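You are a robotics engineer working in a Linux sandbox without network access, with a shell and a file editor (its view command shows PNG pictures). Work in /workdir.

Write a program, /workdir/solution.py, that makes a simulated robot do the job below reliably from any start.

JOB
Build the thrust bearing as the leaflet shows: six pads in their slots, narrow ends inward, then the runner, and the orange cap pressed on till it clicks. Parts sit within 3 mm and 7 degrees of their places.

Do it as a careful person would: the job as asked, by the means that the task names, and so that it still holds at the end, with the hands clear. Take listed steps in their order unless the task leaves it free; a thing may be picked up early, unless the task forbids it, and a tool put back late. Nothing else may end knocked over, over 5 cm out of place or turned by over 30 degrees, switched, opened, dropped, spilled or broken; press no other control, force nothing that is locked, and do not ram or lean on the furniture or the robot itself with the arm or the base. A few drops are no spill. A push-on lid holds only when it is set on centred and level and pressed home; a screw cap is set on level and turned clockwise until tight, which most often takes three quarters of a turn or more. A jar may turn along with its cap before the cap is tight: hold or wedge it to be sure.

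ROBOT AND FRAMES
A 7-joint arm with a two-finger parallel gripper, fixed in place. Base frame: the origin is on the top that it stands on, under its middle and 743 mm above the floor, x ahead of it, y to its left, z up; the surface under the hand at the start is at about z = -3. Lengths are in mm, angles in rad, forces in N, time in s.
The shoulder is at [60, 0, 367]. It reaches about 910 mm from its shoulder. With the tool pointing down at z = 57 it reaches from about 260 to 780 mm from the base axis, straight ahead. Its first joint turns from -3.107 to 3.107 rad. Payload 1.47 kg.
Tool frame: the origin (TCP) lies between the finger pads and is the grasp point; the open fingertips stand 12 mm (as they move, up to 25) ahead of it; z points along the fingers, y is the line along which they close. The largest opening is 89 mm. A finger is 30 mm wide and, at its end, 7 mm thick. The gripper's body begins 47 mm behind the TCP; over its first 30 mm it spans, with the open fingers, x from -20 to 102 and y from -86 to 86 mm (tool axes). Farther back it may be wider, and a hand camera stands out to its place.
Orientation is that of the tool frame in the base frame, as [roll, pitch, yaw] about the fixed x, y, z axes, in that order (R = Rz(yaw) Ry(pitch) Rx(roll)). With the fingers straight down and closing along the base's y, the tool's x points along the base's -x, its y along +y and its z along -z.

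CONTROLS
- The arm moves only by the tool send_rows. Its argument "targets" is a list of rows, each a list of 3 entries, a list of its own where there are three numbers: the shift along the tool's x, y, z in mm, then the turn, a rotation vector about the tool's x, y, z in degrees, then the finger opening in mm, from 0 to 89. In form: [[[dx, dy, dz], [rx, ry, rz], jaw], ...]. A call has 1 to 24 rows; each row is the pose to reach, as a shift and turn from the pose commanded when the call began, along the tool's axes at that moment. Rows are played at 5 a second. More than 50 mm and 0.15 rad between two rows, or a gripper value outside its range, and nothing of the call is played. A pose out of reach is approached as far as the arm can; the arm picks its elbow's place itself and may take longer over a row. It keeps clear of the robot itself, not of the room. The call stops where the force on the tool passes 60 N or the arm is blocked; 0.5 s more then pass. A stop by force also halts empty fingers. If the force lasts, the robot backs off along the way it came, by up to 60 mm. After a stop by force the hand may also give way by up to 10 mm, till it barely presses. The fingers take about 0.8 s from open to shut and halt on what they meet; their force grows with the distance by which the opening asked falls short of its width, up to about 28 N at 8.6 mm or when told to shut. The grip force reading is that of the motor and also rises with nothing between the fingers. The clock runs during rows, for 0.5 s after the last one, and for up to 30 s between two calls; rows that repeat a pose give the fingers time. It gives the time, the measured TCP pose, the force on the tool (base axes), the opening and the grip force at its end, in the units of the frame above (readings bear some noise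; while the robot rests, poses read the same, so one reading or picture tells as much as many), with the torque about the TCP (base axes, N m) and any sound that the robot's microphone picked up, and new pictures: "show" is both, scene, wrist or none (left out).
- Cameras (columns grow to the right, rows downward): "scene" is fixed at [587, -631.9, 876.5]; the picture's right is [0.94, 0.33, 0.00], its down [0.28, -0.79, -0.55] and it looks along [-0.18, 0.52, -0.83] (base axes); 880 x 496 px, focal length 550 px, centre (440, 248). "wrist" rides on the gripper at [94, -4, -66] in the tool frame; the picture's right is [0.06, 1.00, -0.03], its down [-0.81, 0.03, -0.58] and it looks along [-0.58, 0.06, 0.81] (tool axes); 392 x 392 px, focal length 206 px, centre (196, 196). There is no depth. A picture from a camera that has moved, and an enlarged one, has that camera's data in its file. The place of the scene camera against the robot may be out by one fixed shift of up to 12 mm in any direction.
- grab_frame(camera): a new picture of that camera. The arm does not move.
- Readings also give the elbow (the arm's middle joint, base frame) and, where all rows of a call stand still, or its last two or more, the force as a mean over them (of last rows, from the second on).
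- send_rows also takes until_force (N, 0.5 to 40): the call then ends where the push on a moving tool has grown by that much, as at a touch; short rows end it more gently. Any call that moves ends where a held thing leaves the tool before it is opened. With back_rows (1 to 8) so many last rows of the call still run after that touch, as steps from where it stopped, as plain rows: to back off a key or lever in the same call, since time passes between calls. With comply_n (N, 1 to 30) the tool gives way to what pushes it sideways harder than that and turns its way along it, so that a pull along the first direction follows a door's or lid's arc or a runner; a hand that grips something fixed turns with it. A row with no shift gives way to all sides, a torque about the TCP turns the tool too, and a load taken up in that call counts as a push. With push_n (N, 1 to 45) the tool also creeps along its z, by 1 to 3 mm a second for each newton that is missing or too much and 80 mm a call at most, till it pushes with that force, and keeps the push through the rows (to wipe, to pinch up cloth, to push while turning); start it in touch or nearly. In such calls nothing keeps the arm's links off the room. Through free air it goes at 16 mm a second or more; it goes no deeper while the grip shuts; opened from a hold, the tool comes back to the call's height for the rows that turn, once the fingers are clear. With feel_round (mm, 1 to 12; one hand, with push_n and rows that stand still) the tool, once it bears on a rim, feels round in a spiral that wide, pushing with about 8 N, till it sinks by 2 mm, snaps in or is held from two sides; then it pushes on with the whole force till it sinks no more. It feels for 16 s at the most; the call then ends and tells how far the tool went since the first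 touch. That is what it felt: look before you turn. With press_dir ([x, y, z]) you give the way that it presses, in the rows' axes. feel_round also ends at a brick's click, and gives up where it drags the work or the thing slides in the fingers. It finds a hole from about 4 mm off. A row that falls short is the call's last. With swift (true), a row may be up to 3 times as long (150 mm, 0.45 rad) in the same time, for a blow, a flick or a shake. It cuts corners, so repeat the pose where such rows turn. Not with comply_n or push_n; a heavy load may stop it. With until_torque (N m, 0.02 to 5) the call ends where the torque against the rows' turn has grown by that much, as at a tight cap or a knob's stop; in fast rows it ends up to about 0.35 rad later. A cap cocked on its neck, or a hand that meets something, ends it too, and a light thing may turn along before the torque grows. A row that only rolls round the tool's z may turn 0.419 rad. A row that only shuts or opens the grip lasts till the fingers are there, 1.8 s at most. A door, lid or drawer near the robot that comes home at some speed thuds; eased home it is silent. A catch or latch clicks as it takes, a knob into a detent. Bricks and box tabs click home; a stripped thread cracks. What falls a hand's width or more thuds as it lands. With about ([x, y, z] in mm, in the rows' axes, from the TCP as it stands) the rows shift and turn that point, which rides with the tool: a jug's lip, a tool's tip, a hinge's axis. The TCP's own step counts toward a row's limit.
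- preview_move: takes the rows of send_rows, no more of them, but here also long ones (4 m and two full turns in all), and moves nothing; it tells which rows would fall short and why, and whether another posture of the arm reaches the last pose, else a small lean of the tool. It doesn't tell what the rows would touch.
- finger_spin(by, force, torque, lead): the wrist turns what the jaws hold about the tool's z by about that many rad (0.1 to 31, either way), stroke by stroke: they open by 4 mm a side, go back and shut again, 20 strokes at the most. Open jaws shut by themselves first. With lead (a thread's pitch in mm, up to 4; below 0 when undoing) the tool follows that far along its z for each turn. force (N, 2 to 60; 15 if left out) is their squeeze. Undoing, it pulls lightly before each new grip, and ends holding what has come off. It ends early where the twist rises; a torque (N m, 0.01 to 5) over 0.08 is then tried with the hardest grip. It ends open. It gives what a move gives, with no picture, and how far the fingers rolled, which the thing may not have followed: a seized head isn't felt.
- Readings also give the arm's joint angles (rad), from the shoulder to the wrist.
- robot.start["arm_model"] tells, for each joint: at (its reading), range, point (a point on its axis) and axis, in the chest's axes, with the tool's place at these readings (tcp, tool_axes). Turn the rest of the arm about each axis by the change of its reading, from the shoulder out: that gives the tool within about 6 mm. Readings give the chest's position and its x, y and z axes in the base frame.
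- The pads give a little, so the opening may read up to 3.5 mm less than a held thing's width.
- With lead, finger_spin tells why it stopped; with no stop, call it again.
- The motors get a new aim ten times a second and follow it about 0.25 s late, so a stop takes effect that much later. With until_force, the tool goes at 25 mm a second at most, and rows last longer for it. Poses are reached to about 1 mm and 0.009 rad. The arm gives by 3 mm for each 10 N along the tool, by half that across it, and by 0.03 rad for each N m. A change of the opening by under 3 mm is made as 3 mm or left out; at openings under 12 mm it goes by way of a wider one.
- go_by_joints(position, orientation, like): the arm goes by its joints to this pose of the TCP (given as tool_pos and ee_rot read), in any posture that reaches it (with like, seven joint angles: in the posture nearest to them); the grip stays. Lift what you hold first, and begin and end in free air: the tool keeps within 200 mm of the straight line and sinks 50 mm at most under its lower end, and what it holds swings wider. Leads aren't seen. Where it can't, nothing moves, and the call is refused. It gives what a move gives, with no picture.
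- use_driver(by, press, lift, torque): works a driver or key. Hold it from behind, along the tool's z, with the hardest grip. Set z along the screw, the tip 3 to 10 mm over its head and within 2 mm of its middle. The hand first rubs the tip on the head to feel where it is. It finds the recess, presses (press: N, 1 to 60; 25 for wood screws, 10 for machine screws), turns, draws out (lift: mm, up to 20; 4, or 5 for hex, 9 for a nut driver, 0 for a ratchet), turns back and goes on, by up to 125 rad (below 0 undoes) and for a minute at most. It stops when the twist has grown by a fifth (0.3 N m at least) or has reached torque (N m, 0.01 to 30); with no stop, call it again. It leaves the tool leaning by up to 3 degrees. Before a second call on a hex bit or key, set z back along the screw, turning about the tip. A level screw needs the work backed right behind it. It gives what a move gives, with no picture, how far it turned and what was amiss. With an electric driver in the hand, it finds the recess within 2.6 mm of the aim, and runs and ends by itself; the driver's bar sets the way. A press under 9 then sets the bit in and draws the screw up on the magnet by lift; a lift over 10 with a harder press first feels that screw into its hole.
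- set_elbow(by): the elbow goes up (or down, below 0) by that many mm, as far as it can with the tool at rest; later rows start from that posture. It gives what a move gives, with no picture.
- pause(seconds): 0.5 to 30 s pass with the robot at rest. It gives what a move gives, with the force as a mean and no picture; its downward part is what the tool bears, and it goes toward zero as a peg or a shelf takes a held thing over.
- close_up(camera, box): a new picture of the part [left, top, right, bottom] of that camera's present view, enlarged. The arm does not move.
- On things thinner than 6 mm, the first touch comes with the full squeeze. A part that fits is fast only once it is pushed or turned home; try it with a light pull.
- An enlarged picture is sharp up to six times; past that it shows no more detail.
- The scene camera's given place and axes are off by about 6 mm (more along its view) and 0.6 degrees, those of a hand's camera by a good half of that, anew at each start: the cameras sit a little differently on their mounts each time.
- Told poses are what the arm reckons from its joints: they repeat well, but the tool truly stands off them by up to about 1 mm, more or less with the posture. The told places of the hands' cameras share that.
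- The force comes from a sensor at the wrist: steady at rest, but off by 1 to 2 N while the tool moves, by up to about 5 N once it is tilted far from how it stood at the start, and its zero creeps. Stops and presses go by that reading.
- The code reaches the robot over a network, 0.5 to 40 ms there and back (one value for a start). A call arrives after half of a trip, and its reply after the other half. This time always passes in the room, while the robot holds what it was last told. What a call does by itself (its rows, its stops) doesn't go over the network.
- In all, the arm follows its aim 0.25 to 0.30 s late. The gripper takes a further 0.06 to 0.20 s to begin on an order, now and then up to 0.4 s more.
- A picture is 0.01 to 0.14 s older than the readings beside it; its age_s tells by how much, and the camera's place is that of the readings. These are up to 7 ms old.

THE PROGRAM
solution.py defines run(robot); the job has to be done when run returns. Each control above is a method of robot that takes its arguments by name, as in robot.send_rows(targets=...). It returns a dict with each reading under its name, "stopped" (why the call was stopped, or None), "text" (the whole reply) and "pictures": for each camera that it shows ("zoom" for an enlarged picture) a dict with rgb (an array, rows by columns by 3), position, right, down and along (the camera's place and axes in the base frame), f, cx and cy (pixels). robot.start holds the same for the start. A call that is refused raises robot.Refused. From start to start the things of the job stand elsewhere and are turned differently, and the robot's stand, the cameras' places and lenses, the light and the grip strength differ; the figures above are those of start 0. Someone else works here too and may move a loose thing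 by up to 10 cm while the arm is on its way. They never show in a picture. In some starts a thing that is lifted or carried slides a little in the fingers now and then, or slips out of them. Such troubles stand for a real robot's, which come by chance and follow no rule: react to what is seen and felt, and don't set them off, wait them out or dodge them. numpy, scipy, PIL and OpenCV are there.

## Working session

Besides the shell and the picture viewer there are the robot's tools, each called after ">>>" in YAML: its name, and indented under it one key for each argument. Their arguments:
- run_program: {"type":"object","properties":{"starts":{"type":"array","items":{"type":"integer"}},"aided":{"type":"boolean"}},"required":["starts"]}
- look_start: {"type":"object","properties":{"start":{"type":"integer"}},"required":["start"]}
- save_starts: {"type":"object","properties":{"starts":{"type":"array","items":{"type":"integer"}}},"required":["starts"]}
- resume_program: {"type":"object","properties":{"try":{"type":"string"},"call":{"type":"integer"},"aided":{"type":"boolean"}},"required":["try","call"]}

Start 0 reads:
clock: 0.0
tool_pos: [202.4, -302.0, 377.9]
ee_rot: [-3.141, 0.0, -3.142]
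ft_force: [0.0, 0.0, 0.0]
moment: [0.0, 0.0, 0.0]
gripper_width: 88.9
gripper_force: 0.1
joint angles: [-1.244, -0.496, 0.094, 2.358, 0.045, 1.278, 1.967]
elbow: [35.0, 90.1, 649.9]
chest position: [-0.1, -0.1, 367.1]
chest axes: [[1.0, -0.0003, 0.0], [0.0003, 1.0, 0.0], [0.0, 0.0, 1.0]]
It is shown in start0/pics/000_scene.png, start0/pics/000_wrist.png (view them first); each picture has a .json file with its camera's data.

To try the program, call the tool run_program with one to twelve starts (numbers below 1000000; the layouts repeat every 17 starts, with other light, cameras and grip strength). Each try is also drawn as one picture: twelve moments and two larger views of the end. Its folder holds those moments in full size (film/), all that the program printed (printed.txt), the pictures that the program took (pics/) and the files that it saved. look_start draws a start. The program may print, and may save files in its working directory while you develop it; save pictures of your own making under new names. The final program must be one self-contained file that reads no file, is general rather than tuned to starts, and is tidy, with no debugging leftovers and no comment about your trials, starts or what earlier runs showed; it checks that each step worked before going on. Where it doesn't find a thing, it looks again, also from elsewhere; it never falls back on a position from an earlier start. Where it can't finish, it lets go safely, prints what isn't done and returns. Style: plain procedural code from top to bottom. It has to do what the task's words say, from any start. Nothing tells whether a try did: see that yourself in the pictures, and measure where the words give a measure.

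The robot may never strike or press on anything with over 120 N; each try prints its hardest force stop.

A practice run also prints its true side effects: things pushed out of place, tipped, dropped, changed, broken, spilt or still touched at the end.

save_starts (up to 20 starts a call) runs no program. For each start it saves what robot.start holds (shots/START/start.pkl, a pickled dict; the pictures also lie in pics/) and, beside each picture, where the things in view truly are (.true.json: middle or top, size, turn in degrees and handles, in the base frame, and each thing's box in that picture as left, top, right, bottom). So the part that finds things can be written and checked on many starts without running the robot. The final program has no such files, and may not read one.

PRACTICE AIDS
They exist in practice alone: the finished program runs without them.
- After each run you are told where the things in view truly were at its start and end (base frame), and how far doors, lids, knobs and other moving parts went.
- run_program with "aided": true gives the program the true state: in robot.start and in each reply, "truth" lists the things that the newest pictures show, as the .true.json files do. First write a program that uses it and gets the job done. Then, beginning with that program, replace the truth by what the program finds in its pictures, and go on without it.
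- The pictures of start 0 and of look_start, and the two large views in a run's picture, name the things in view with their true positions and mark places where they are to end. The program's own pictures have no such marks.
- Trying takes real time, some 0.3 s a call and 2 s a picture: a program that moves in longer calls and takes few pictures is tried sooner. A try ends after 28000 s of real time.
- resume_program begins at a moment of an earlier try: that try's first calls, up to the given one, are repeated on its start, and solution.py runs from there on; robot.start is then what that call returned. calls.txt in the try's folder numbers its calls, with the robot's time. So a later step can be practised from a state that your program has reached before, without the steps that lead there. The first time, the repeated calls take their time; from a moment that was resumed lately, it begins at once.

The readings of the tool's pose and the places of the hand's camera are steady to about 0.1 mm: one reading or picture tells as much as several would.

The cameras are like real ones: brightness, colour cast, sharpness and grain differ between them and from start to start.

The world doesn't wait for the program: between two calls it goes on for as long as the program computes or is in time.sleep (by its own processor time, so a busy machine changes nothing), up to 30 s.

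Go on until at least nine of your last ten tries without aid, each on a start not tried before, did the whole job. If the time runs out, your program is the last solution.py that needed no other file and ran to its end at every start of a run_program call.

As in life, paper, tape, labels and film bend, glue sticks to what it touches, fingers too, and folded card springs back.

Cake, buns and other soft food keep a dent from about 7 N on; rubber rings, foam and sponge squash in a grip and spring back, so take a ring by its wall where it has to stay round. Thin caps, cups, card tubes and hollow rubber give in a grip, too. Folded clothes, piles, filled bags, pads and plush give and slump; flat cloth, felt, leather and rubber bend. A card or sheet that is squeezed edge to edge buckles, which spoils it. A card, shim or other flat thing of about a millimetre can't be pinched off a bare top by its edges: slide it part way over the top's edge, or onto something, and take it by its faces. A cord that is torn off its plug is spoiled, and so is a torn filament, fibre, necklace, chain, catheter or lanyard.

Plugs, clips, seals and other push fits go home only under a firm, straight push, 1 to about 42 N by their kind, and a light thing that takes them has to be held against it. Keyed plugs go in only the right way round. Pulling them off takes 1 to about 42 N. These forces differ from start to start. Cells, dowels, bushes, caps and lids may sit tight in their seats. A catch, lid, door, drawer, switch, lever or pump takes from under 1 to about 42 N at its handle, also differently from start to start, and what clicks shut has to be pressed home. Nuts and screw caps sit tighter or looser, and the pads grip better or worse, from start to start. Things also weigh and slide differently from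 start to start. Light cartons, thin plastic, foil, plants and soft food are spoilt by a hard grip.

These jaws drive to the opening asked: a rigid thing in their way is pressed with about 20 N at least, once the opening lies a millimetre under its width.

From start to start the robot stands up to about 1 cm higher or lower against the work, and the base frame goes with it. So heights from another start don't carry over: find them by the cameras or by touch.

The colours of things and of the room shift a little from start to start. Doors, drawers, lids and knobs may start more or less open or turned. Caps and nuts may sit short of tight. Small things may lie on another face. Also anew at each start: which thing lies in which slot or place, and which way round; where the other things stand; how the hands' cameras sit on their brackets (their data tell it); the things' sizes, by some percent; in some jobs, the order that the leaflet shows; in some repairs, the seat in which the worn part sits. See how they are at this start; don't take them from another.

```bash
cd /workdir; ls -laR . | head -50; cat start0/pics/*.json; nproc; python3 -c "import cv2, scipy, numpy; print(cv2.__version__, scipy.__version__, numpy.__version__)"
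```

```text
.:
total 16
drwxr-xr-x  4 agent agent 4096 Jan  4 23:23 .
drwxr-xr-x 22 root  root  4096 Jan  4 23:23 ..
drwxr-xr-x  2 agent agent 4096 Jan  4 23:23 pics
drwxr-xr-x  3 agent agent 4096 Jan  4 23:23 start0

./pics:
total 8
drwxr-xr-x 2 agent agent 4096 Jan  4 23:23 .
drwxr-xr-x 4 agent agent 4096 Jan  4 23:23 ..

./start0:
total 12
drwxr-xr-x 3 agent agent 4096 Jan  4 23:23 .
drwxr-xr-x 4 agent agent 4096 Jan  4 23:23 ..
drwxr-xr-x 2 agent agent 4096 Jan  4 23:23 pics

./start0/pics:
total 804
drwxr-xr-x 2 agent agent   4096 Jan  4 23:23 .
drwxr-xr-x 3 agent agent   4096 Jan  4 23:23 ..
-rw-r--r-- 1 agent agent    192 Jan  1  1970 000_scene.json
-rw-r--r-- 1 agent agent 600158 Jan  1  1970 000_scene.png
-rw-r--r-- 1 agent agent    195 Jan  1  1970 000_wrist.json
-rw-r--r-- 1 agent agent 202082 Jan  1  1970 000_wrist.png
{"position": [587.0, -631.9, 876.5], "right": [0.9427, 0.3336, 0.0], "down": [0.2783, -0.7863, -0.5516], "along": [-0.184, 0.52, -0.8341], "f": 550.2, "cx": 440.0, "cy": 248.0, "age_s": 0.112}{"position": [110.2, -305.3, 443.2], "right": [-0.0639, 0.9974, 0.0317], "down": [0.8117, 0.0334, 0.5831], "along": [0.5806, 0.063, -0.8118], "f": 206.0, "cx": 196.0, "cy": 196.0, "age_s": 0.017}2
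4.12.0 1.16.1 2.3.5
```

View /workdir/start0/pics/000_scene.png

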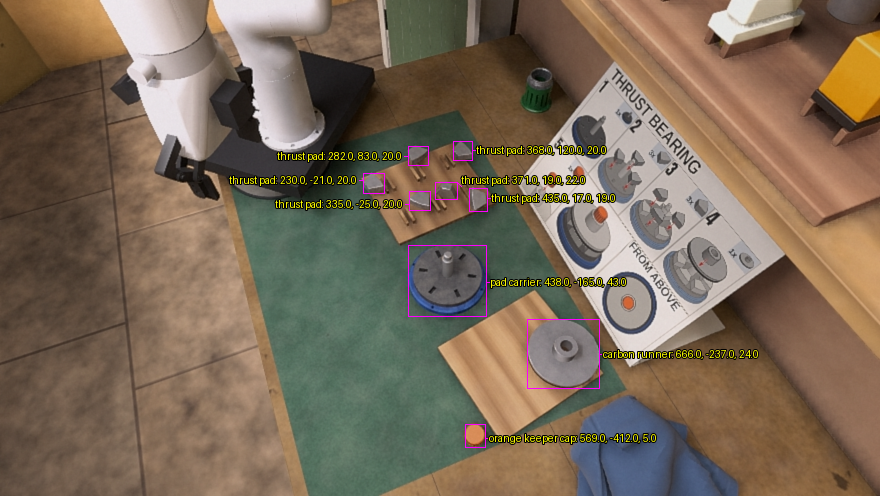

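View /workdir/start0/pics/000_wrist.png

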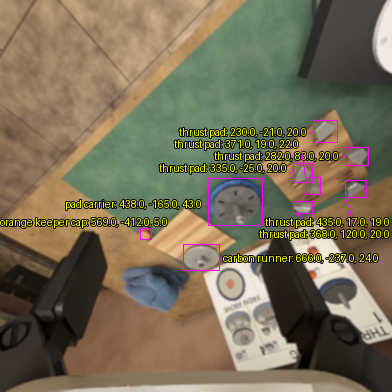

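>>> save_starts:
  starts: [0,1,2,3,4,5,6,7,8,9,10,11,12,13,14,15,16]

```text
shots/0: start.pkl, pics/000_scene.true.json, pics/000_wrist.true.json
shots/1: start.pkl, pics/000_scene.true.json, pics/000_wrist.true.json
shots/2: start.pkl, pics/000_scene.true.json, pics/000_wrist.true.json
shots/3: start.pkl, pics/000_scene.true.json, pics/000_wrist.true.json
shots/4: start.pkl, pics/000_scene.true.json, pics/000_wrist.true.json
shots/5: start.pkl, pics/000_scene.true.json, pics/000_wrist.true.json
shots/6: start.pkl, pics/000_scene.true.json, pics/000_wrist.true.json
shots/7: start.pkl, pics/000_scene.true.json, pics/000_wrist.true.json
shots/8: start.pkl, pics/000_scene.true.json, pics/000_wrist.true.json
shots/9: start.pkl, pics/000_scene.true.json, pics/000_wrist.true.json
shots/10: start.pkl, pics/000_scene.true.json, pics/000_wrist.true.json
shots/11: start.pkl, pics/000_scene.true.json, pics/000_wrist.true.json
shots/12: start.pkl, pics/000_scene.true.json, pics/000_wrist.true.json
shots/13: start.pkl, pics/000_scene.true.json, pics/000_wrist.true.json
shots/14: start.pkl, pics/000_scene.true.json, pics/000_wrist.true.json
shots/15: start.pkl, pics/000_scene.true.json, pics/000_wrist.true.json
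shots/16: start.pkl, pics/000_scene.true.json, pics/000_wrist.true.json
```

```bash
cd /workdir; ls -R shots/0; cat shots/0/pics/000_scene.true.json; echo; python3 -c "
import pickle
d=pickle.load(open('shots/0/start.pkl','rb'))
for k,v in d.items():
    if k=='pictures':
        for c,p in v.items(): print(c,{a:(b if a!='rgb' else b.shape) for a,b in p.items()})
    else: print(k,':',v)
"
```

```text
shots/0:
pics
start.pkl

shots/0/pics:
000_scene.json
000_scene.png
000_scene.true.json
000_wrist.json
000_wrist.png
000_wrist.true.json
{"time_s": 0.0, "things": [{"name": "pad carrier", "centre": [438.0, -165.0, 43.0], "size": [141.0, 141.0, 93.0], "yaw": -48.0, "tilt": 0, "foot_top_z": [-3.0, 89.0], "box": [408, 245, 486, 316]}, {"name": "thrust pad", "centre": [230.0, -21.0, 20.0], "size": [29.0, 44.0, 24.0], "yaw": 58.0, "tilt": 0, "foot_top_z": [7.0, 32.0], "box": [363, 173, 384, 193]}, {"name": "thrust pad", "centre": [282.0, 83.0, 20.0], "size": [29.0, 44.0, 24.0], "yaw": -27.0, "tilt": 0, "foot_top_z": [7.0, 32.0], "box": [408, 146, 428, 165]}, {"name": "thrust pad", "centre": [368.0, 120.0, 20.0], "size": [29.0, 44.0, 24.0], "yaw": 53.0, "tilt": 0, "foot_top_z": [7.0, 32.0], "box": [453, 141, 472, 160]}, {"name": "thrust pad", "centre": [335.0, -25.0, 20.0], "size": [29.0, 44.0, 24.0], "yaw": -95.0, "tilt": 0, "foot_top_z": [7.0, 32.0], "box": [409, 191, 430, 210]}, {"name": "thrust pad", "centre": [435.0, 17.0, 19.0], "size": [29.0, 44.0, 24.0], "yaw": -142.0, "tilt": 39, "foot_top_z": [-7.0, 45.0], "box": [469, 188, 487, 211]}, {"name": "thrust pad", "centre": [371.0, 19.0, 22.0], "size": [29.0, 44.0, 24.0], "yaw": -88.0, "tilt": 90, "foot_top_z": [7.0, 37.0], "box": [435, 182, 457, 199]}, {"name": "carbon runner", "centre": [666.0, -237.0, 24.0], "size": [117.0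, 117.0, 35.0], "yaw": -110.0, "tilt": 0, "foot_top_z": [6.0, 41.0], "box": [527, 319, 599, 388]}, {"name": "orange keeper cap", "centre": [569.0, -412.0, 5.0], "size": [30.0, 30.0, 17.0], "yaw": 135.0, "tilt": 0, "foot_top_z": [-3.0, 14.0], "box": [465, 424, 485, 447]}]}
stopped : None
text : clock: 0.0
tool_pos: [202.4, -302.0, 377.9]
ee_rot: [-3.141, 0.0, -3.142]
ft_force: [0.0, 0.0, 0.0]
moment: [0.0, 0.0, 0.0]
gripper_width: 88.9
gripper_force: 0.1
joint angles: [-1.244, -0.496, 0.094, 2.358, 0.045, 1.278, 1.967]
elbow: [35.0, 90.1, 649.9]
chest position: [-0.1, -0.1, 367.1]
chest axes: [[1.0, -0.0003, 0.0], [0.0003, 1.0, 0.0], [0.0, 0.0, 1.0]]
clock : 0.0
tool_pos : [202.4, -302.0, 377.9]
ee_rot : [-3.141, 0.0, -3.142]
ft_force : [0.0, 0.0, 0.0]
moment : [0.0, 0.0, 0.0]
gripper_width : 88.9
gripper_force : 0.1
joint angles : [-1.244, -0.496, 0.094, 2.358, 0.045, 1.278, 1.967]
elbow : [35.0, 90.1, 649.9]
chest position : [-0.1, -0.1, 367.1]
chest axes : [[1.0, -0.0003, 0.0], [0.0003, 1.0, 0.0], [0.0, 0.0, 1.0]]
scene {'position': array([ 587. , -631.9,  876.5]), 'right': array([0.9427, 0.3336, 0.    ]), 'down': array([ 0.2783, -0.7863, -0.5516]), 'along': array([-0.184 ,  0.52  , -0.8341]), 'f': 550.2, 'cx': 440.0, 'cy': 248.0, 'age_s': 0.112, 'rgb': (496, 880, 3)}
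wrist {'position': array([ 110.2, -305.3,  443.2]), 'right': array([-0.0639,  0.9974,  0.0317]), 'down': array([0.8117, 0.0334, 0.5831]), 'along': array([ 0.5806,  0.063 , -0.8118]), 'f': 206.0, 'cx': 196.0, 'cy': 196.0, 'age_s': 0.017, 'rgb': (392, 392, 3)}
arm_model : {'at': [-1.24372, -0.49498, 0.09372, 2.35759, 0.04625, 1.2781, 1.96751], 'range': [[-3.05433, 3.05433], [-2.02458, 2.05949], [-3.05433, 3.05433], [-0.05236, 3.15905], [-3.05433, 3.05433], [-1.65806, 3.10669], [-3.05433, 3.05433]], 'point': [[60.0, 0.0, 0.0], [60.0, 0.0, 0.0], [15.3, 131.8, 257.9], [34.7, 89.8, 282.7], [173.2, -231.9, 257.8], [173.2, -231.9, 257.8], [202.4, -302.0, 160.7]], 'axis': [[0.0, 0.0, 1.0], [0.947, 0.3212, 0.0], [-0.1526, 0.4499, 0.8799], [0.9164, 0.3978, -0.0444], [0.3693, -0.8832, -0.2892], [0.9226, 0.3859, -0.0002], [-0.0005, 0.0006, -1.0]], 'slides': [False, False, False, False, False, False, False], 'tcp': [202.4, -301.9, 10.9], 'tool_axes': [[-1.0, 0.0005, 0.0005], [0.0005, 1.0, 0.0006], [-0.0005, 0.0006, -1.0]]}
```

```bash
cd /workdir; python3 -c "
import json,pickle
for s in range(17):
    d=json.load(open(f'shots/{s}/pics/000_scene.true.json'))
    st=pickle.load(open(f'shots/{s}/start.pkl','rb'))
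    print('start',s,st['tool_pos'],st['ee_rot'],st['pictures']['scene']['position'],st['pictures']['scene']['f'],st['pictures']['wrist']['f'])
    for t in d['things']: print('   ',t['name'],t['centre'],t['size'],t['yaw'],t['tilt'],t['foot_top_z'])
"
python3 -c "
from PIL import Image
for k in range(3):
    im=Image.new('RGB',(1760,1488))
    for i in range(6):
        s=k*6+i
        if s<17: im.paste(Image.open(f'/workdir/shots/{s}/pics/000_scene.png'),((i%2)*880,(i//2)*496))
    im.save(f'/workdir/pics/m{k}.png')
"
```

```text
start 0 [202.4, -302.0, 377.9] [-3.141, 0.0, -3.142] [ 587.  -631.9  876.5] 550.2 206.0
    pad carrier [438.0, -165.0, 43.0] [141.0, 141.0, 93.0] -48.0 0 [-3.0, 89.0]
    thrust pad [230.0, -21.0, 20.0] [29.0, 44.0, 24.0] 58.0 0 [7.0, 32.0]
    thrust pad [282.0, 83.0, 20.0] [29.0, 44.0, 24.0] -27.0 0 [7.0, 32.0]
    thrust pad [368.0, 120.0, 20.0] [29.0, 44.0, 24.0] 53.0 0 [7.0, 32.0]
    thrust pad [335.0, -25.0, 20.0] [29.0, 44.0, 24.0] -95.0 0 [7.0, 32.0]
    thrust pad [435.0, 17.0, 19.0] [29.0, 44.0, 24.0] -142.0 39 [-7.0, 45.0]
    thrust pad [371.0, 19.0, 22.0] [29.0, 44.0, 24.0] -88.0 90 [7.0, 37.0]
    carbon runner [666.0, -237.0, 24.0] [117.0, 117.0, 35.0] -110.0 0 [6.0, 41.0]
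    orange keeper cap [569.0, -412.0, 5.0] [30.0, 30.0, 17.0] 135.0 0 [-3.0, 14.0]
start 1 [441.9, -279.7, 243.8] [3.14, 0.002, 3.141] [  305.4 -1262.4   727.9] 681.4 181.1
    pad carrier [461.0, -267.0, 33.0] [124.0, 124.0, 82.0] -55.0 0 [-8.0, 74.0]
    thrust pad [474.0, -380.0, 12.0] [26.0, 39.0, 22.0] 57.0 0 [1.0, 23.0]
    thrust pad [344.0, -5.0, 2.0] [26.0, 39.0, 22.0] 61.0 39 [-21.0, 25.0]
    thrust pad [610.0, -401.0, 12.0] [26.0, 39.0, 22.0] 93.0 0 [1.0, 23.0]
    thrust pad [511.0, -473.0, 12.0] [26.0, 39.0, 22.0] 148.0 0 [1.0, 23.0]
    thrust pad [595.0, -457.0, 13.0] [26.0, 39.0, 22.0] -68.0 0 [2.0, 24.0]
    thrust pad [314.0, -58.0, 13.0] [26.0, 39.0, 22.0] -133.0 0 [3.0, 24.0]
    carbon runner [428.0, -130.0, 18.0] [104.0, 104.0, 31.0] -147.0 0 [3.0, 34.0]
    orange keeper cap [295.0, -92.0, 10.0] [26.0, 26.0, 15.0] 98.0 0 [3.0, 18.0]
    runner board [382.0, -107.0, -3.0] [164.0, 190.0, 11.0] -47.0 0 [-8.0, 3.0]
    pad board [580.0, -420.0, 1.0] [160.0, 188.0, 19.0] -68.0 0 [-8.0, 11.0]
    thrust bearing leaflet [698.0, -135.0, 125.0] [420.0, 193.0, 265.0] -58.0 0 [-8.0, 257.0]
start 2 [314.2, 339.4, 306.9] [-3.142, 0.0, 3.14] [882.  -78.  790.9] 572.1 198.6
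    pad carrier [452.0, 227.0, 35.0] [134.0, 134.0, 88.0] 0.0 0 [-9.0, 79.0]
    thrust pad [159.0, 143.0, 5.0] [28.0, 42.0, 23.0] -52.0 90 [-9.0, 19.0]
    thrust pad [269.0, 228.0, 12.0] [28.0, 42.0, 23.0] -73.0 39 [-13.0, 37.0]
    thrust pad [260.0, 137.0, 13.0] [28.0, 42.0, 23.0] -130.0 0 [1.0, 24.0]
    thrust pad [203.0, 289.0, 13.0] [28.0, 42.0, 23.0] 4.0 3 [0.0, 25.0]
    thrust pad [316.0, 228.0, 14.0] [28.0, 42.0, 23.0] -3.0 0 [2.0, 25.0]
    thrust pad [334.0, 357.0, 2.0] [28.0, 42.0, 23.0] 153.0 0 [-9.0, 14.0]
    carbon runner [653.0, 238.0, 17.0] [111.0, 111.0, 33.0] 85.0 0 [0.0, 34.0]
    orange keeper cap [750.0, 245.0, 4.0] [28.0, 28.0, 16.0] 111.0 26 [-12.0, 20.0]
    thrust bearing leaflet [415.0, 528.0, 123.0] [420.0, 193.0, 265.0] -1.0 0 [-9.0, 256.0]
    pad board [274.0, 230.0, 1.0] [172.0, 203.0, 20.0] -3.0 0 [-9.0, 11.0]
    valve strainer [142.0, 569.0, 30.0] [72.0, 72.0, 78.0] -37.0 0 [-9.0, 68.0]
start 3 [257.8, 189.9, 325.8] [-3.14, 0.0, 3.142] [  897.  -1051.    788.5] 681.4 178.2
    pad carrier [518.0, -59.0, 43.0] [141.0, 141.0, 93.0] -37.0 0 [-4.0, 89.0]
    thrust pad [356.0, 63.0, 18.0] [30.0, 44.0, 25.0] -166.0 39 [-8.0, 44.0]
    thrust pad [408.0, -22.0, 19.0] [30.0, 44.0, 25.0] 136.0 3 [6.0, 33.0]
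    thrust pad [449.0, 198.0, 11.0] [30.0, 44.0, 25.0] 22.0 90 [-15.0, 37.0]
    thrust pad [249.0, 36.0, 19.0] [30.0, 44.0, 25.0] -55.0 0 [7.0, 31.0]
    thrust pad [446.0, 172.0, 11.0] [30.0, 44.0, 25.0] 72.0 90 [-4.0, 26.0]
    thrust pad [417.0, 74.0, 19.0] [30.0, 44.0, 25.0] -120.0 0 [7.0, 31.0]
    carbon runner [740.0, -129.0, 24.0] [118.0, 118.0, 35.0] -59.0 0 [6.0, 41.0]
    orange keeper cap [661.0, -56.0, 15.0] [30.0, 30.0, 17.0] -124.0 0 [6.0, 23.0]
    pad board [378.0, 70.0, 7.0] [182.0, 214.0, 21.0] -35.0 0 [-4.0, 17.0]
    valve strainer [431.0, 442.0, 34.0] [70.0, 70.0, 76.0] -78.0 0 [-4.0, 72.0]
start 4 [443.3, -132.7, 284.6] [3.141, 0.0, -3.14] [-29.1  33.5 761.3] 681.4 195.5
    pad carrier [355.0, -410.0, 33.0] [123.0, 123.0, 81.0] 99.0 0 [-7.0, 74.0]
    thrust pad [641.0, -359.0, 13.0] [26.0, 38.0, 21.0] 17.0 0 [2.0, 23.0]
    thrust pad [595.0, -370.0, 15.0] [26.0, 38.0, 21.0] 81.0 90 [2.0, 28.0]
    thrust pad [589.0, -496.0, 13.0] [26.0, 38.0, 21.0] -78.0 0 [2.0, 23.0]
    thrust pad [500.0, -349.0, 13.0] [26.0, 38.0, 21.0] -49.0 0 [2.0, 23.0]
    thrust pad [512.0, -382.0, 14.0] [26.0, 38.0, 21.0] 161.0 0 [3.0, 24.0]
    thrust pad [466.0, -423.0, 13.0] [26.0, 38.0, 21.0] 148.0 3 [1.0, 25.0]
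    carbon runner [152.0, -383.0, 19.0] [103.0, 103.0, 31.0] 172.0 0 [3.0, 34.0]
    orange keeper cap [217.0, -251.0, 11.0] [26.0, 26.0, 15.0] -6.0 0 [3.0, 18.0]
    pad board [548.0, -394.0, 2.0] [159.0, 186.0, 19.0] 161.0 0 [-7.0, 11.0]
start 5 [413.7, 43.6, 320.6] [3.142, -0.004, 3.14] [965.3 184.8 786.3] 675.3 202.7
    pad carrier [514.0, -218.0, 38.0] [124.0, 124.0, 82.0] 174.0 0 [-2.0, 79.0]
    thrust pad [654.0, -120.0, 18.0] [26.0, 39.0, 22.0] -47.0 0 [7.0, 29.0]
    thrust pad [605.0, -311.0, 8.0] [26.0, 39.0, 22.0] 136.0 0 [-2.0, 19.0]
    thrust pad [785.0, -216.0, 8.0] [26.0, 39.0, 22.0] 165.0 0 [-2.0, 19.0]
    thrust pad [751.0, -114.0, 8.0] [26.0, 39.0, 22.0] 78.0 0 [-2.0, 19.0]
    thrust pad [635.0, -208.0, 19.0] [26.0, 39.0, 22.0] -163.0 0 [8.0, 29.0]
    thrust pad [695.0, -268.0, 18.0] [26.0, 39.0, 22.0] 5.0 0 [7.0, 29.0]
    carbon runner [306.0, -295.0, 23.0] [103.0, 103.0, 31.0] -170.0 0 [7.0, 38.0]
    orange keeper cap [419.0, -303.0, 15.0] [26.0, 26.0, 15.0] -150.0 0 [7.0, 22.0]
    runner board [326.0, -245.0, 2.0] [173.0, 197.0, 10.0] -172.0 0 [-2.0, 7.0]
start 6 [452.4, -98.3, 327.1] [3.141, 0.0, -3.14] [1315.6  202.1 1306.2] 681.4 182.9
    pad carrier [382.0, -339.0, 39.0] [127.0, 127.0, 84.0] -172.0 0 [-3.0, 81.0]
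    thrust pad [575.0, -270.0, 17.0] [27.0, 40.0, 22.0] 82.0 0 [6.0, 29.0]
    thrust pad [619.0, -405.0, 17.0] [27.0, 40.0, 22.0] 83.0 0 [6.0, 29.0]
    thrust pad [639.0, -289.0, 16.0] [27.0, 40.0, 22.0] 41.0 32 [-4.0, 36.0]
    thrust pad [584.0, -349.0, 17.0] [27.0, 40.0, 22.0] 120.0 0 [6.0, 29.0]
    thrust pad [538.0, -351.0, 18.0] [27.0, 40.0, 22.0] -18.0 0 [7.0, 29.0]
    thrust pad [478.0, -373.0, 11.0] [27.0, 40.0, 22.0] -122.0 94 [-13.0, 35.0]
    carbon runner [186.0, -295.0, 22.0] [106.0, 106.0, 32.0] 64.0 0 [7.0, 38.0]
    orange keeper cap [216.0, -206.0, 14.0] [27.0, 27.0, 15.0] 50.0 0 [7.0, 22.0]
    pad board [576.0, -364.0, 6.0] [164.0, 193.0, 19.0] 162.0 0 [-3.0, 16.0]
start 7 [331.0, -326.7, 255.8] [-3.141, 0.0, -3.14] [ -84.2 -190.1  693.7] 647.3 180.4
    pad carrier [525.0, -39.0, 37.0] [126.0, 126.0, 83.0] -23.0 0 [-4.0, 79.0]
    thrust pad [722.0, -155.0, 17.0] [26.0, 39.0, 22.0] 146.0 0 [6.0, 28.0]
    thrust pad [719.0, -209.0, 16.0] [26.0, 39.0, 22.0] 172.0 0 [5.0, 27.0]
    thrust pad [694.0, -260.0, 16.0] [26.0, 39.0, 22.0] -139.0 0 [5.0, 27.0]
    thrust pad [681.0, -88.0, 16.0] [26.0, 39.0, 22.0] 37.0 0 [5.0, 27.0]
    thrust pad [621.0, -161.0, 17.0] [26.0, 39.0, 22.0] 146.0 0 [6.0, 28.0]
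    thrust pad [650.0, -144.0, 16.0] [26.0, 39.0, 22.0] -157.0 0 [5.0, 27.0]
    carbon runner [343.0, -15.0, 22.0] [105.0, 105.0, 32.0] 72.0 0 [6.0, 38.0]
    orange keeper cap [772.0, -201.0, 3.0] [27.0, 27.0, 15.0] 35.0 0 [-4.0, 11.0]
    runner board [355.0, 20.0, 1.0] [174.0, 207.0, 11.0] 150.0 0 [-4.0, 6.0]
    pad board [654.0, -183.0, 5.0] [163.0, 192.0, 19.0] 146.0 0 [-4.0, 15.0]
start 8 [391.0, -5.1, 298.6] [-3.141, 0.0, -3.142] [ 295.2 -851.2  685.3] 681.4 185.3
    pad carrier [417.0, -188.0, 37.0] [134.0, 134.0, 88.0] 125.0 0 [-7.0, 81.0]
    thrust pad [613.0, -352.0, 5.0] [28.0, 42.0, 23.0] -11.0 46 [-13.0, 23.0]
    thrust pad [520.0, -430.0, 16.0] [28.0, 42.0, 23.0] -51.0 0 [4.0, 28.0]
    thrust pad [340.0, 85.0, 5.0] [28.0, 42.0, 23.0] 151.0 0 [-7.0, 17.0]
    thrust pad [516.0, -322.0, 16.0] [28.0, 42.0, 23.0] 129.0 0 [4.0, 28.0]
    thrust pad [466.0, -364.0, 16.0] [28.0, 42.0, 23.0] 129.0 0 [4.0, 28.0]
    thrust pad [421.0, -327.0, 8.0] [28.0, 42.0, 23.0] 44.0 90 [-17.0, 32.0]
    carbon runner [268.0, -90.0, 21.0] [112.0, 112.0, 33.0] 33.0 0 [4.0, 37.0]
    orange keeper cap [325.0, -7.0, 12.0] [28.0, 28.0, 16.0] 77.0 0 [4.0, 20.0]
    runner board [277.0, -70.0, -1.0] [184.0, 199.0, 11.0] 132.0 0 [-7.0, 4.0]
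    thrust bearing leaflet [636.0, -94.0, 126.0] [420.0, 193.0, 265.0] -51.0 0 [-7.0, 259.0]
    valve strainer [440.0, 224.0, 34.0] [76.0, 76.0, 82.0] -14.0 0 [-7.0, 75.0]
start 9 [515.1, 7.6, 278.2] [3.142, 0.002, 3.141] [912.1   1.6 806.6] 595.2 168.8
    pad carrier [484.0, -295.0, 38.0] [123.0, 123.0, 81.0] 165.0 0 [-3.0, 78.0]
    thrust pad [759.0, -171.0, 8.0] [26.0, 38.0, 21.0] 4.0 0 [-3.0, 19.0]
    thrust pad [617.0, -368.0, 17.0] [26.0, 38.0, 21.0] 173.0 0 [6.0, 28.0]
    thrust pad [705.0, -370.0, 17.0] [26.0, 38.0, 21.0] 62.0 0 [6.0, 28.0]
    thrust pad [729.0, -251.0, 17.0] [26.0, 38.0, 21.0] -167.0 0 [6.0, 28.0]
    thrust pad [640.0, -289.0, 18.0] [26.0, 38.0, 21.0] -174.0 0 [7.0, 29.0]
    thrust pad [666.0, -308.0, 17.0] [26.0, 38.0, 21.0] 6.0 0 [6.0, 28.0]
    carbon runner [271.0, -282.0, 23.0] [102.0, 102.0, 31.0] -64.0 0 [8.0, 38.0]
    orange keeper cap [252.0, -143.0, 15.0] [26.0, 26.0, 15.0] -133.0 0 [8.0, 23.0]
    runner board [285.0, -232.0, 2.0] [173.0, 211.0, 11.0] 173.0 0 [-3.0, 8.0]
    pad board [679.0, -285.0, 6.0] [158.0, 186.0, 19.0] -174.0 0 [-3.0, 16.0]
start 10 [416.0, 202.9, 333.8] [3.141, 0.0, 3.141] [ 836.1 -403.3  726.5] 681.4 180.2
    pad carrier [500.0, 140.0, 40.0] [134.0, 134.0, 88.0] -10.0 0 [-4.0, 84.0]
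    thrust pad [252.0, 97.0, 18.0] [28.0, 42.0, 23.0] -12.0 0 [6.0, 29.0]
    thrust pad [295.0, 188.0, 19.0] [28.0, 42.0, 23.0] -12.0 0 [7.0, 30.0]
    thrust pad [301.0, 287.0, 18.0] [28.0, 42.0, 23.0] -97.0 0 [6.0, 29.0]
    thrust pad [236.0, 231.0, 7.0] [28.0, 42.0, 23.0] 7.0 0 [-4.0, 19.0]
    thrust pad [378.0, 171.0, 19.0] [28.0, 42.0, 23.0] -12.0 0 [7.0, 30.0]
    thrust pad [355.0, 225.0, 18.0] [28.0, 42.0, 23.0] -8.0 0 [6.0, 29.0]
    carbon runner [744.0, 158.0, 23.0] [112.0, 112.0, 33.0] 51.0 0 [6.0, 40.0]
    orange keeper cap [625.0, 81.0, 14.0] [28.0, 28.0, 16.0] -104.0 0 [6.0, 22.0]
    thrust bearing leaflet [480.0, 428.0, 128.0] [420.0, 193.0, 265.0] -13.0 0 [-4.0, 261.0]
    pad board [337.0, 180.0, 6.0] [173.0, 203.0, 20.0] -12.0 0 [-4.0, 16.0]
    runner board [697.0, 125.0, 1.0] [179.0, 212.0, 10.0] -9.0 0 [-4.0, 6.0]
start 11 [341.3, -217.6, 271.7] [-3.141, 0.0, -3.141] [ 578.  -647.7  725.5] 580.1 182.4
    pad carrier [435.0, -57.0, 39.0] [126.0, 126.0, 83.0] -25.0 0 [-2.0, 81.0]
    thrust pad [226.0, -27.0, 9.0] [26.0, 39.0, 22.0] -77.0 0 [-2.0, 19.0]
    thrust pad [273.0, 44.0, 18.0] [26.0, 39.0, 22.0] -171.0 0 [7.0, 29.0]
    thrust pad [330.0, 84.0, 18.0] [26.0, 39.0, 22.0] -159.0 0 [7.0, 29.0]
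    thrust pad [351.0, 169.0, 8.0] [26.0, 39.0, 22.0] -33.0 39 [-15.0, 31.0]
    thrust pad [334.0, 39.0, 19.0] [26.0, 39.0, 22.0] 138.0 0 [8.0, 30.0]
    thrust pad [448.0, 72.0, 9.0] [26.0, 39.0, 22.0] -115.0 0 [-2.0, 19.0]
    carbon runner [648.0, -127.0, 24.0] [105.0, 105.0, 32.0] -117.0 0 [8.0, 39.0]
    orange keeper cap [630.0, -273.0, 5.0] [27.0, 27.0, 15.0] 35.0 0 [-2.0, 13.0]
    runner board [584.0, -158.0, 3.0] [161.0, 197.0, 10.0] -40.0 0 [-2.0, 8.0]
    pad board [304.0, 65.0, 7.0] [162.0, 191.0, 19.0] -42.0 0 [-2.0, 17.0]
start 12 [453.6, -9.2, 299.1] [3.141, 0.0, 3.14] [1034.7  162.6  704.9] 654.2 193.1
    pad carrier [446.0, 259.0, 34.0] [130.0, 130.0, 86.0] 81.0 0 [-9.0, 77.0]
    thrust pad [637.0, 444.0, 13.0] [27.0, 40.0, 23.0] -54.0 0 [1.0, 24.0]
    thrust pad [644.0, 260.0, 13.0] [27.0, 40.0, 23.0] -74.0 0 [1.0, 24.0]
    thrust pad [194.0, 401.0, 3.0] [27.0, 40.0, 23.0] 55.0 0 [-9.0, 14.0]
    thrust pad [604.0, 385.0, 13.0] [27.0, 40.0, 23.0] -100.0 0 [1.0, 24.0]
    thrust pad [586.0, 327.0, 14.0] [27.0, 40.0, 23.0] 18.0 0 [2.0, 25.0]
    thrust pad [559.0, 293.0, 13.0] [27.0, 40.0, 23.0] -14.0 0 [1.0, 24.0]
    carbon runner [232.0, 254.0, 18.0] [108.0, 108.0, 33.0] -178.0 0 [2.0, 34.0]
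    orange keeper cap [713.0, 301.0, 9.0] [28.0, 28.0, 16.0] 111.0 0 [1.0, 17.0]
start 13 [496.9, -195.3, 265.9] [3.141, 0.0, -3.141] [ 940.6 -545.5 1126.7] 681.4 197.8
    pad carrier [227.0, -436.0, 34.0] [126.0, 126.0, 83.0] 40.0 0 [-8.0, 75.0]
    thrust pad [460.0, -534.0, 3.0] [26.0, 39.0, 22.0] -103.0 0 [-8.0, 14.0]
    thrust pad [373.0, -627.0, 14.0] [26.0, 39.0, 22.0] 151.0 0 [3.0, 25.0]
    thrust pad [378.0, -718.0, 7.0] [26.0, 39.0, 22.0] 39.0 94 [-17.0, 31.0]
    thrust pad [327.0, -570.0, 13.0] [26.0, 39.0, 22.0] 109.0 0 [2.0, 24.0]
    thrust pad [303.0, -588.0, 14.0] [26.0, 39.0, 22.0] 153.0 0 [3.0, 25.0]
    thrust pad [302.0, -679.0, 13.0] [26.0, 39.0, 22.0] 118.0 0 [2.0, 24.0]
    carbon runner [20.0, -384.0, 18.0] [105.0, 105.0, 32.0] -37.0 0 [2.0, 34.0]
    orange keeper cap [99.0, -259.0, 10.0] [27.0, 27.0, 15.0] 100.0 0 [2.0, 18.0]
start 14 [435.7, -156.9, 317.1] [-3.14, 0.0, -3.142] [1315.6  374.5  859.2] 681.4 189.5
    pad carrier [479.0, -199.0, 33.0] [128.0, 128.0, 84.0] 172.0 0 [-10.0, 75.0]
    thrust pad [781.0, -115.0, 4.0] [27.0, 40.0, 22.0] -170.0 90 [-10.0, 17.0]
    thrust pad [734.0, -210.0, 12.0] [27.0, 40.0, 22.0] 14.0 0 [1.0, 23.0]
    thrust pad [784.0, -281.0, 11.0] [27.0, 40.0, 22.0] -68.0 0 [0.0, 22.0]
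    thrust pad [599.0, -154.0, 11.0] [27.0, 40.0, 22.0] 20.0 0 [0.0, 22.0]
    thrust pad [656.0, -230.0, 12.0] [27.0, 40.0, 22.0] -166.0 0 [1.0, 23.0]
    thrust pad [660.0, -108.0, 1.0] [27.0, 40.0, 22.0] 158.0 0 [-10.0, 13.0]
    carbon runner [287.0, -288.0, 16.0] [107.0, 107.0, 32.0] -87.0 0 [0.0, 32.0]
    orange keeper cap [265.0, -127.0, 8.0] [27.0, 27.0, 16.0] 116.0 0 [0.0, 15.0]
    runner board [274.0, -222.0, -5.0] [177.0, 194.0, 9.0] -162.0 0 [-10.0, 0.0]
    thrust bearing leaflet [427.0, -474.0, 123.0] [420.0, 193.0, 265.0] -174.0 0 [-10.0, 256.0]
    pad board [695.0, -220.0, 0.0] [165.0, 194.0, 19.0] -166.0 0 [-10.0, 10.0]
start 15 [345.7, -184.5, 310.2] [-3.14, 0.001, 3.14] [  20.   335.1 1113.6] 681.4 185.4
    pad carrier [515.0, -202.0, 34.0] [131.0, 131.0, 87.0] 178.0 0 [-9.0, 77.0]
    thrust pad [652.0, -59.0, 1.0] [27.0, 41.0, 23.0] -174.0 39 [-23.0, 26.0]
    thrust pad [357.0, -117.0, 12.0] [27.0, 41.0, 23.0] -17.0 4 [0.0, 25.0]
    thrust pad [771.0, -259.0, 13.0] [27.0, 41.0, 23.0] -146.0 0 [1.0, 24.0]
    thrust pad [330.0, -167.0, 12.0] [27.0, 41.0, 23.0] 4.0 0 [0.0, 23.0]
    thrust pad [382.0, -183.0, 13.0] [27.0, 41.0, 23.0] -1.0 0 [1.0, 24.0]
    thrust pad [763.0, -41.0, 2.0] [27.0, 41.0, 23.0] 74.0 0 [-9.0, 13.0]
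    carbon runner [727.0, -117.0, 18.0] [110.0, 110.0, 33.0] -91.0 0 [1.0, 34.0]
    orange keeper cap [714.0, -267.0, 9.0] [28.0, 28.0, 16.0] 131.0 0 [1.0, 17.0]
    pad board [341.0, -182.0, 0.0] [169.0, 199.0, 20.0] -1.0 0 [-9.0, 10.0]
    thrust bearing leaflet [512.0, -427.0, 123.0] [420.0, 193.0, 265.0] 177.0 0 [-9.0, 256.0]Traceback (most recent call last):
  File "<string>", line 7, in <module>
    for t in d['things']: print('   ',t['name'],t['centre'],t['size'],t['yaw'],t['tilt'],t['foot_top_z'])
                                                            ~^^^^^^^^
KeyError: 'size'
```

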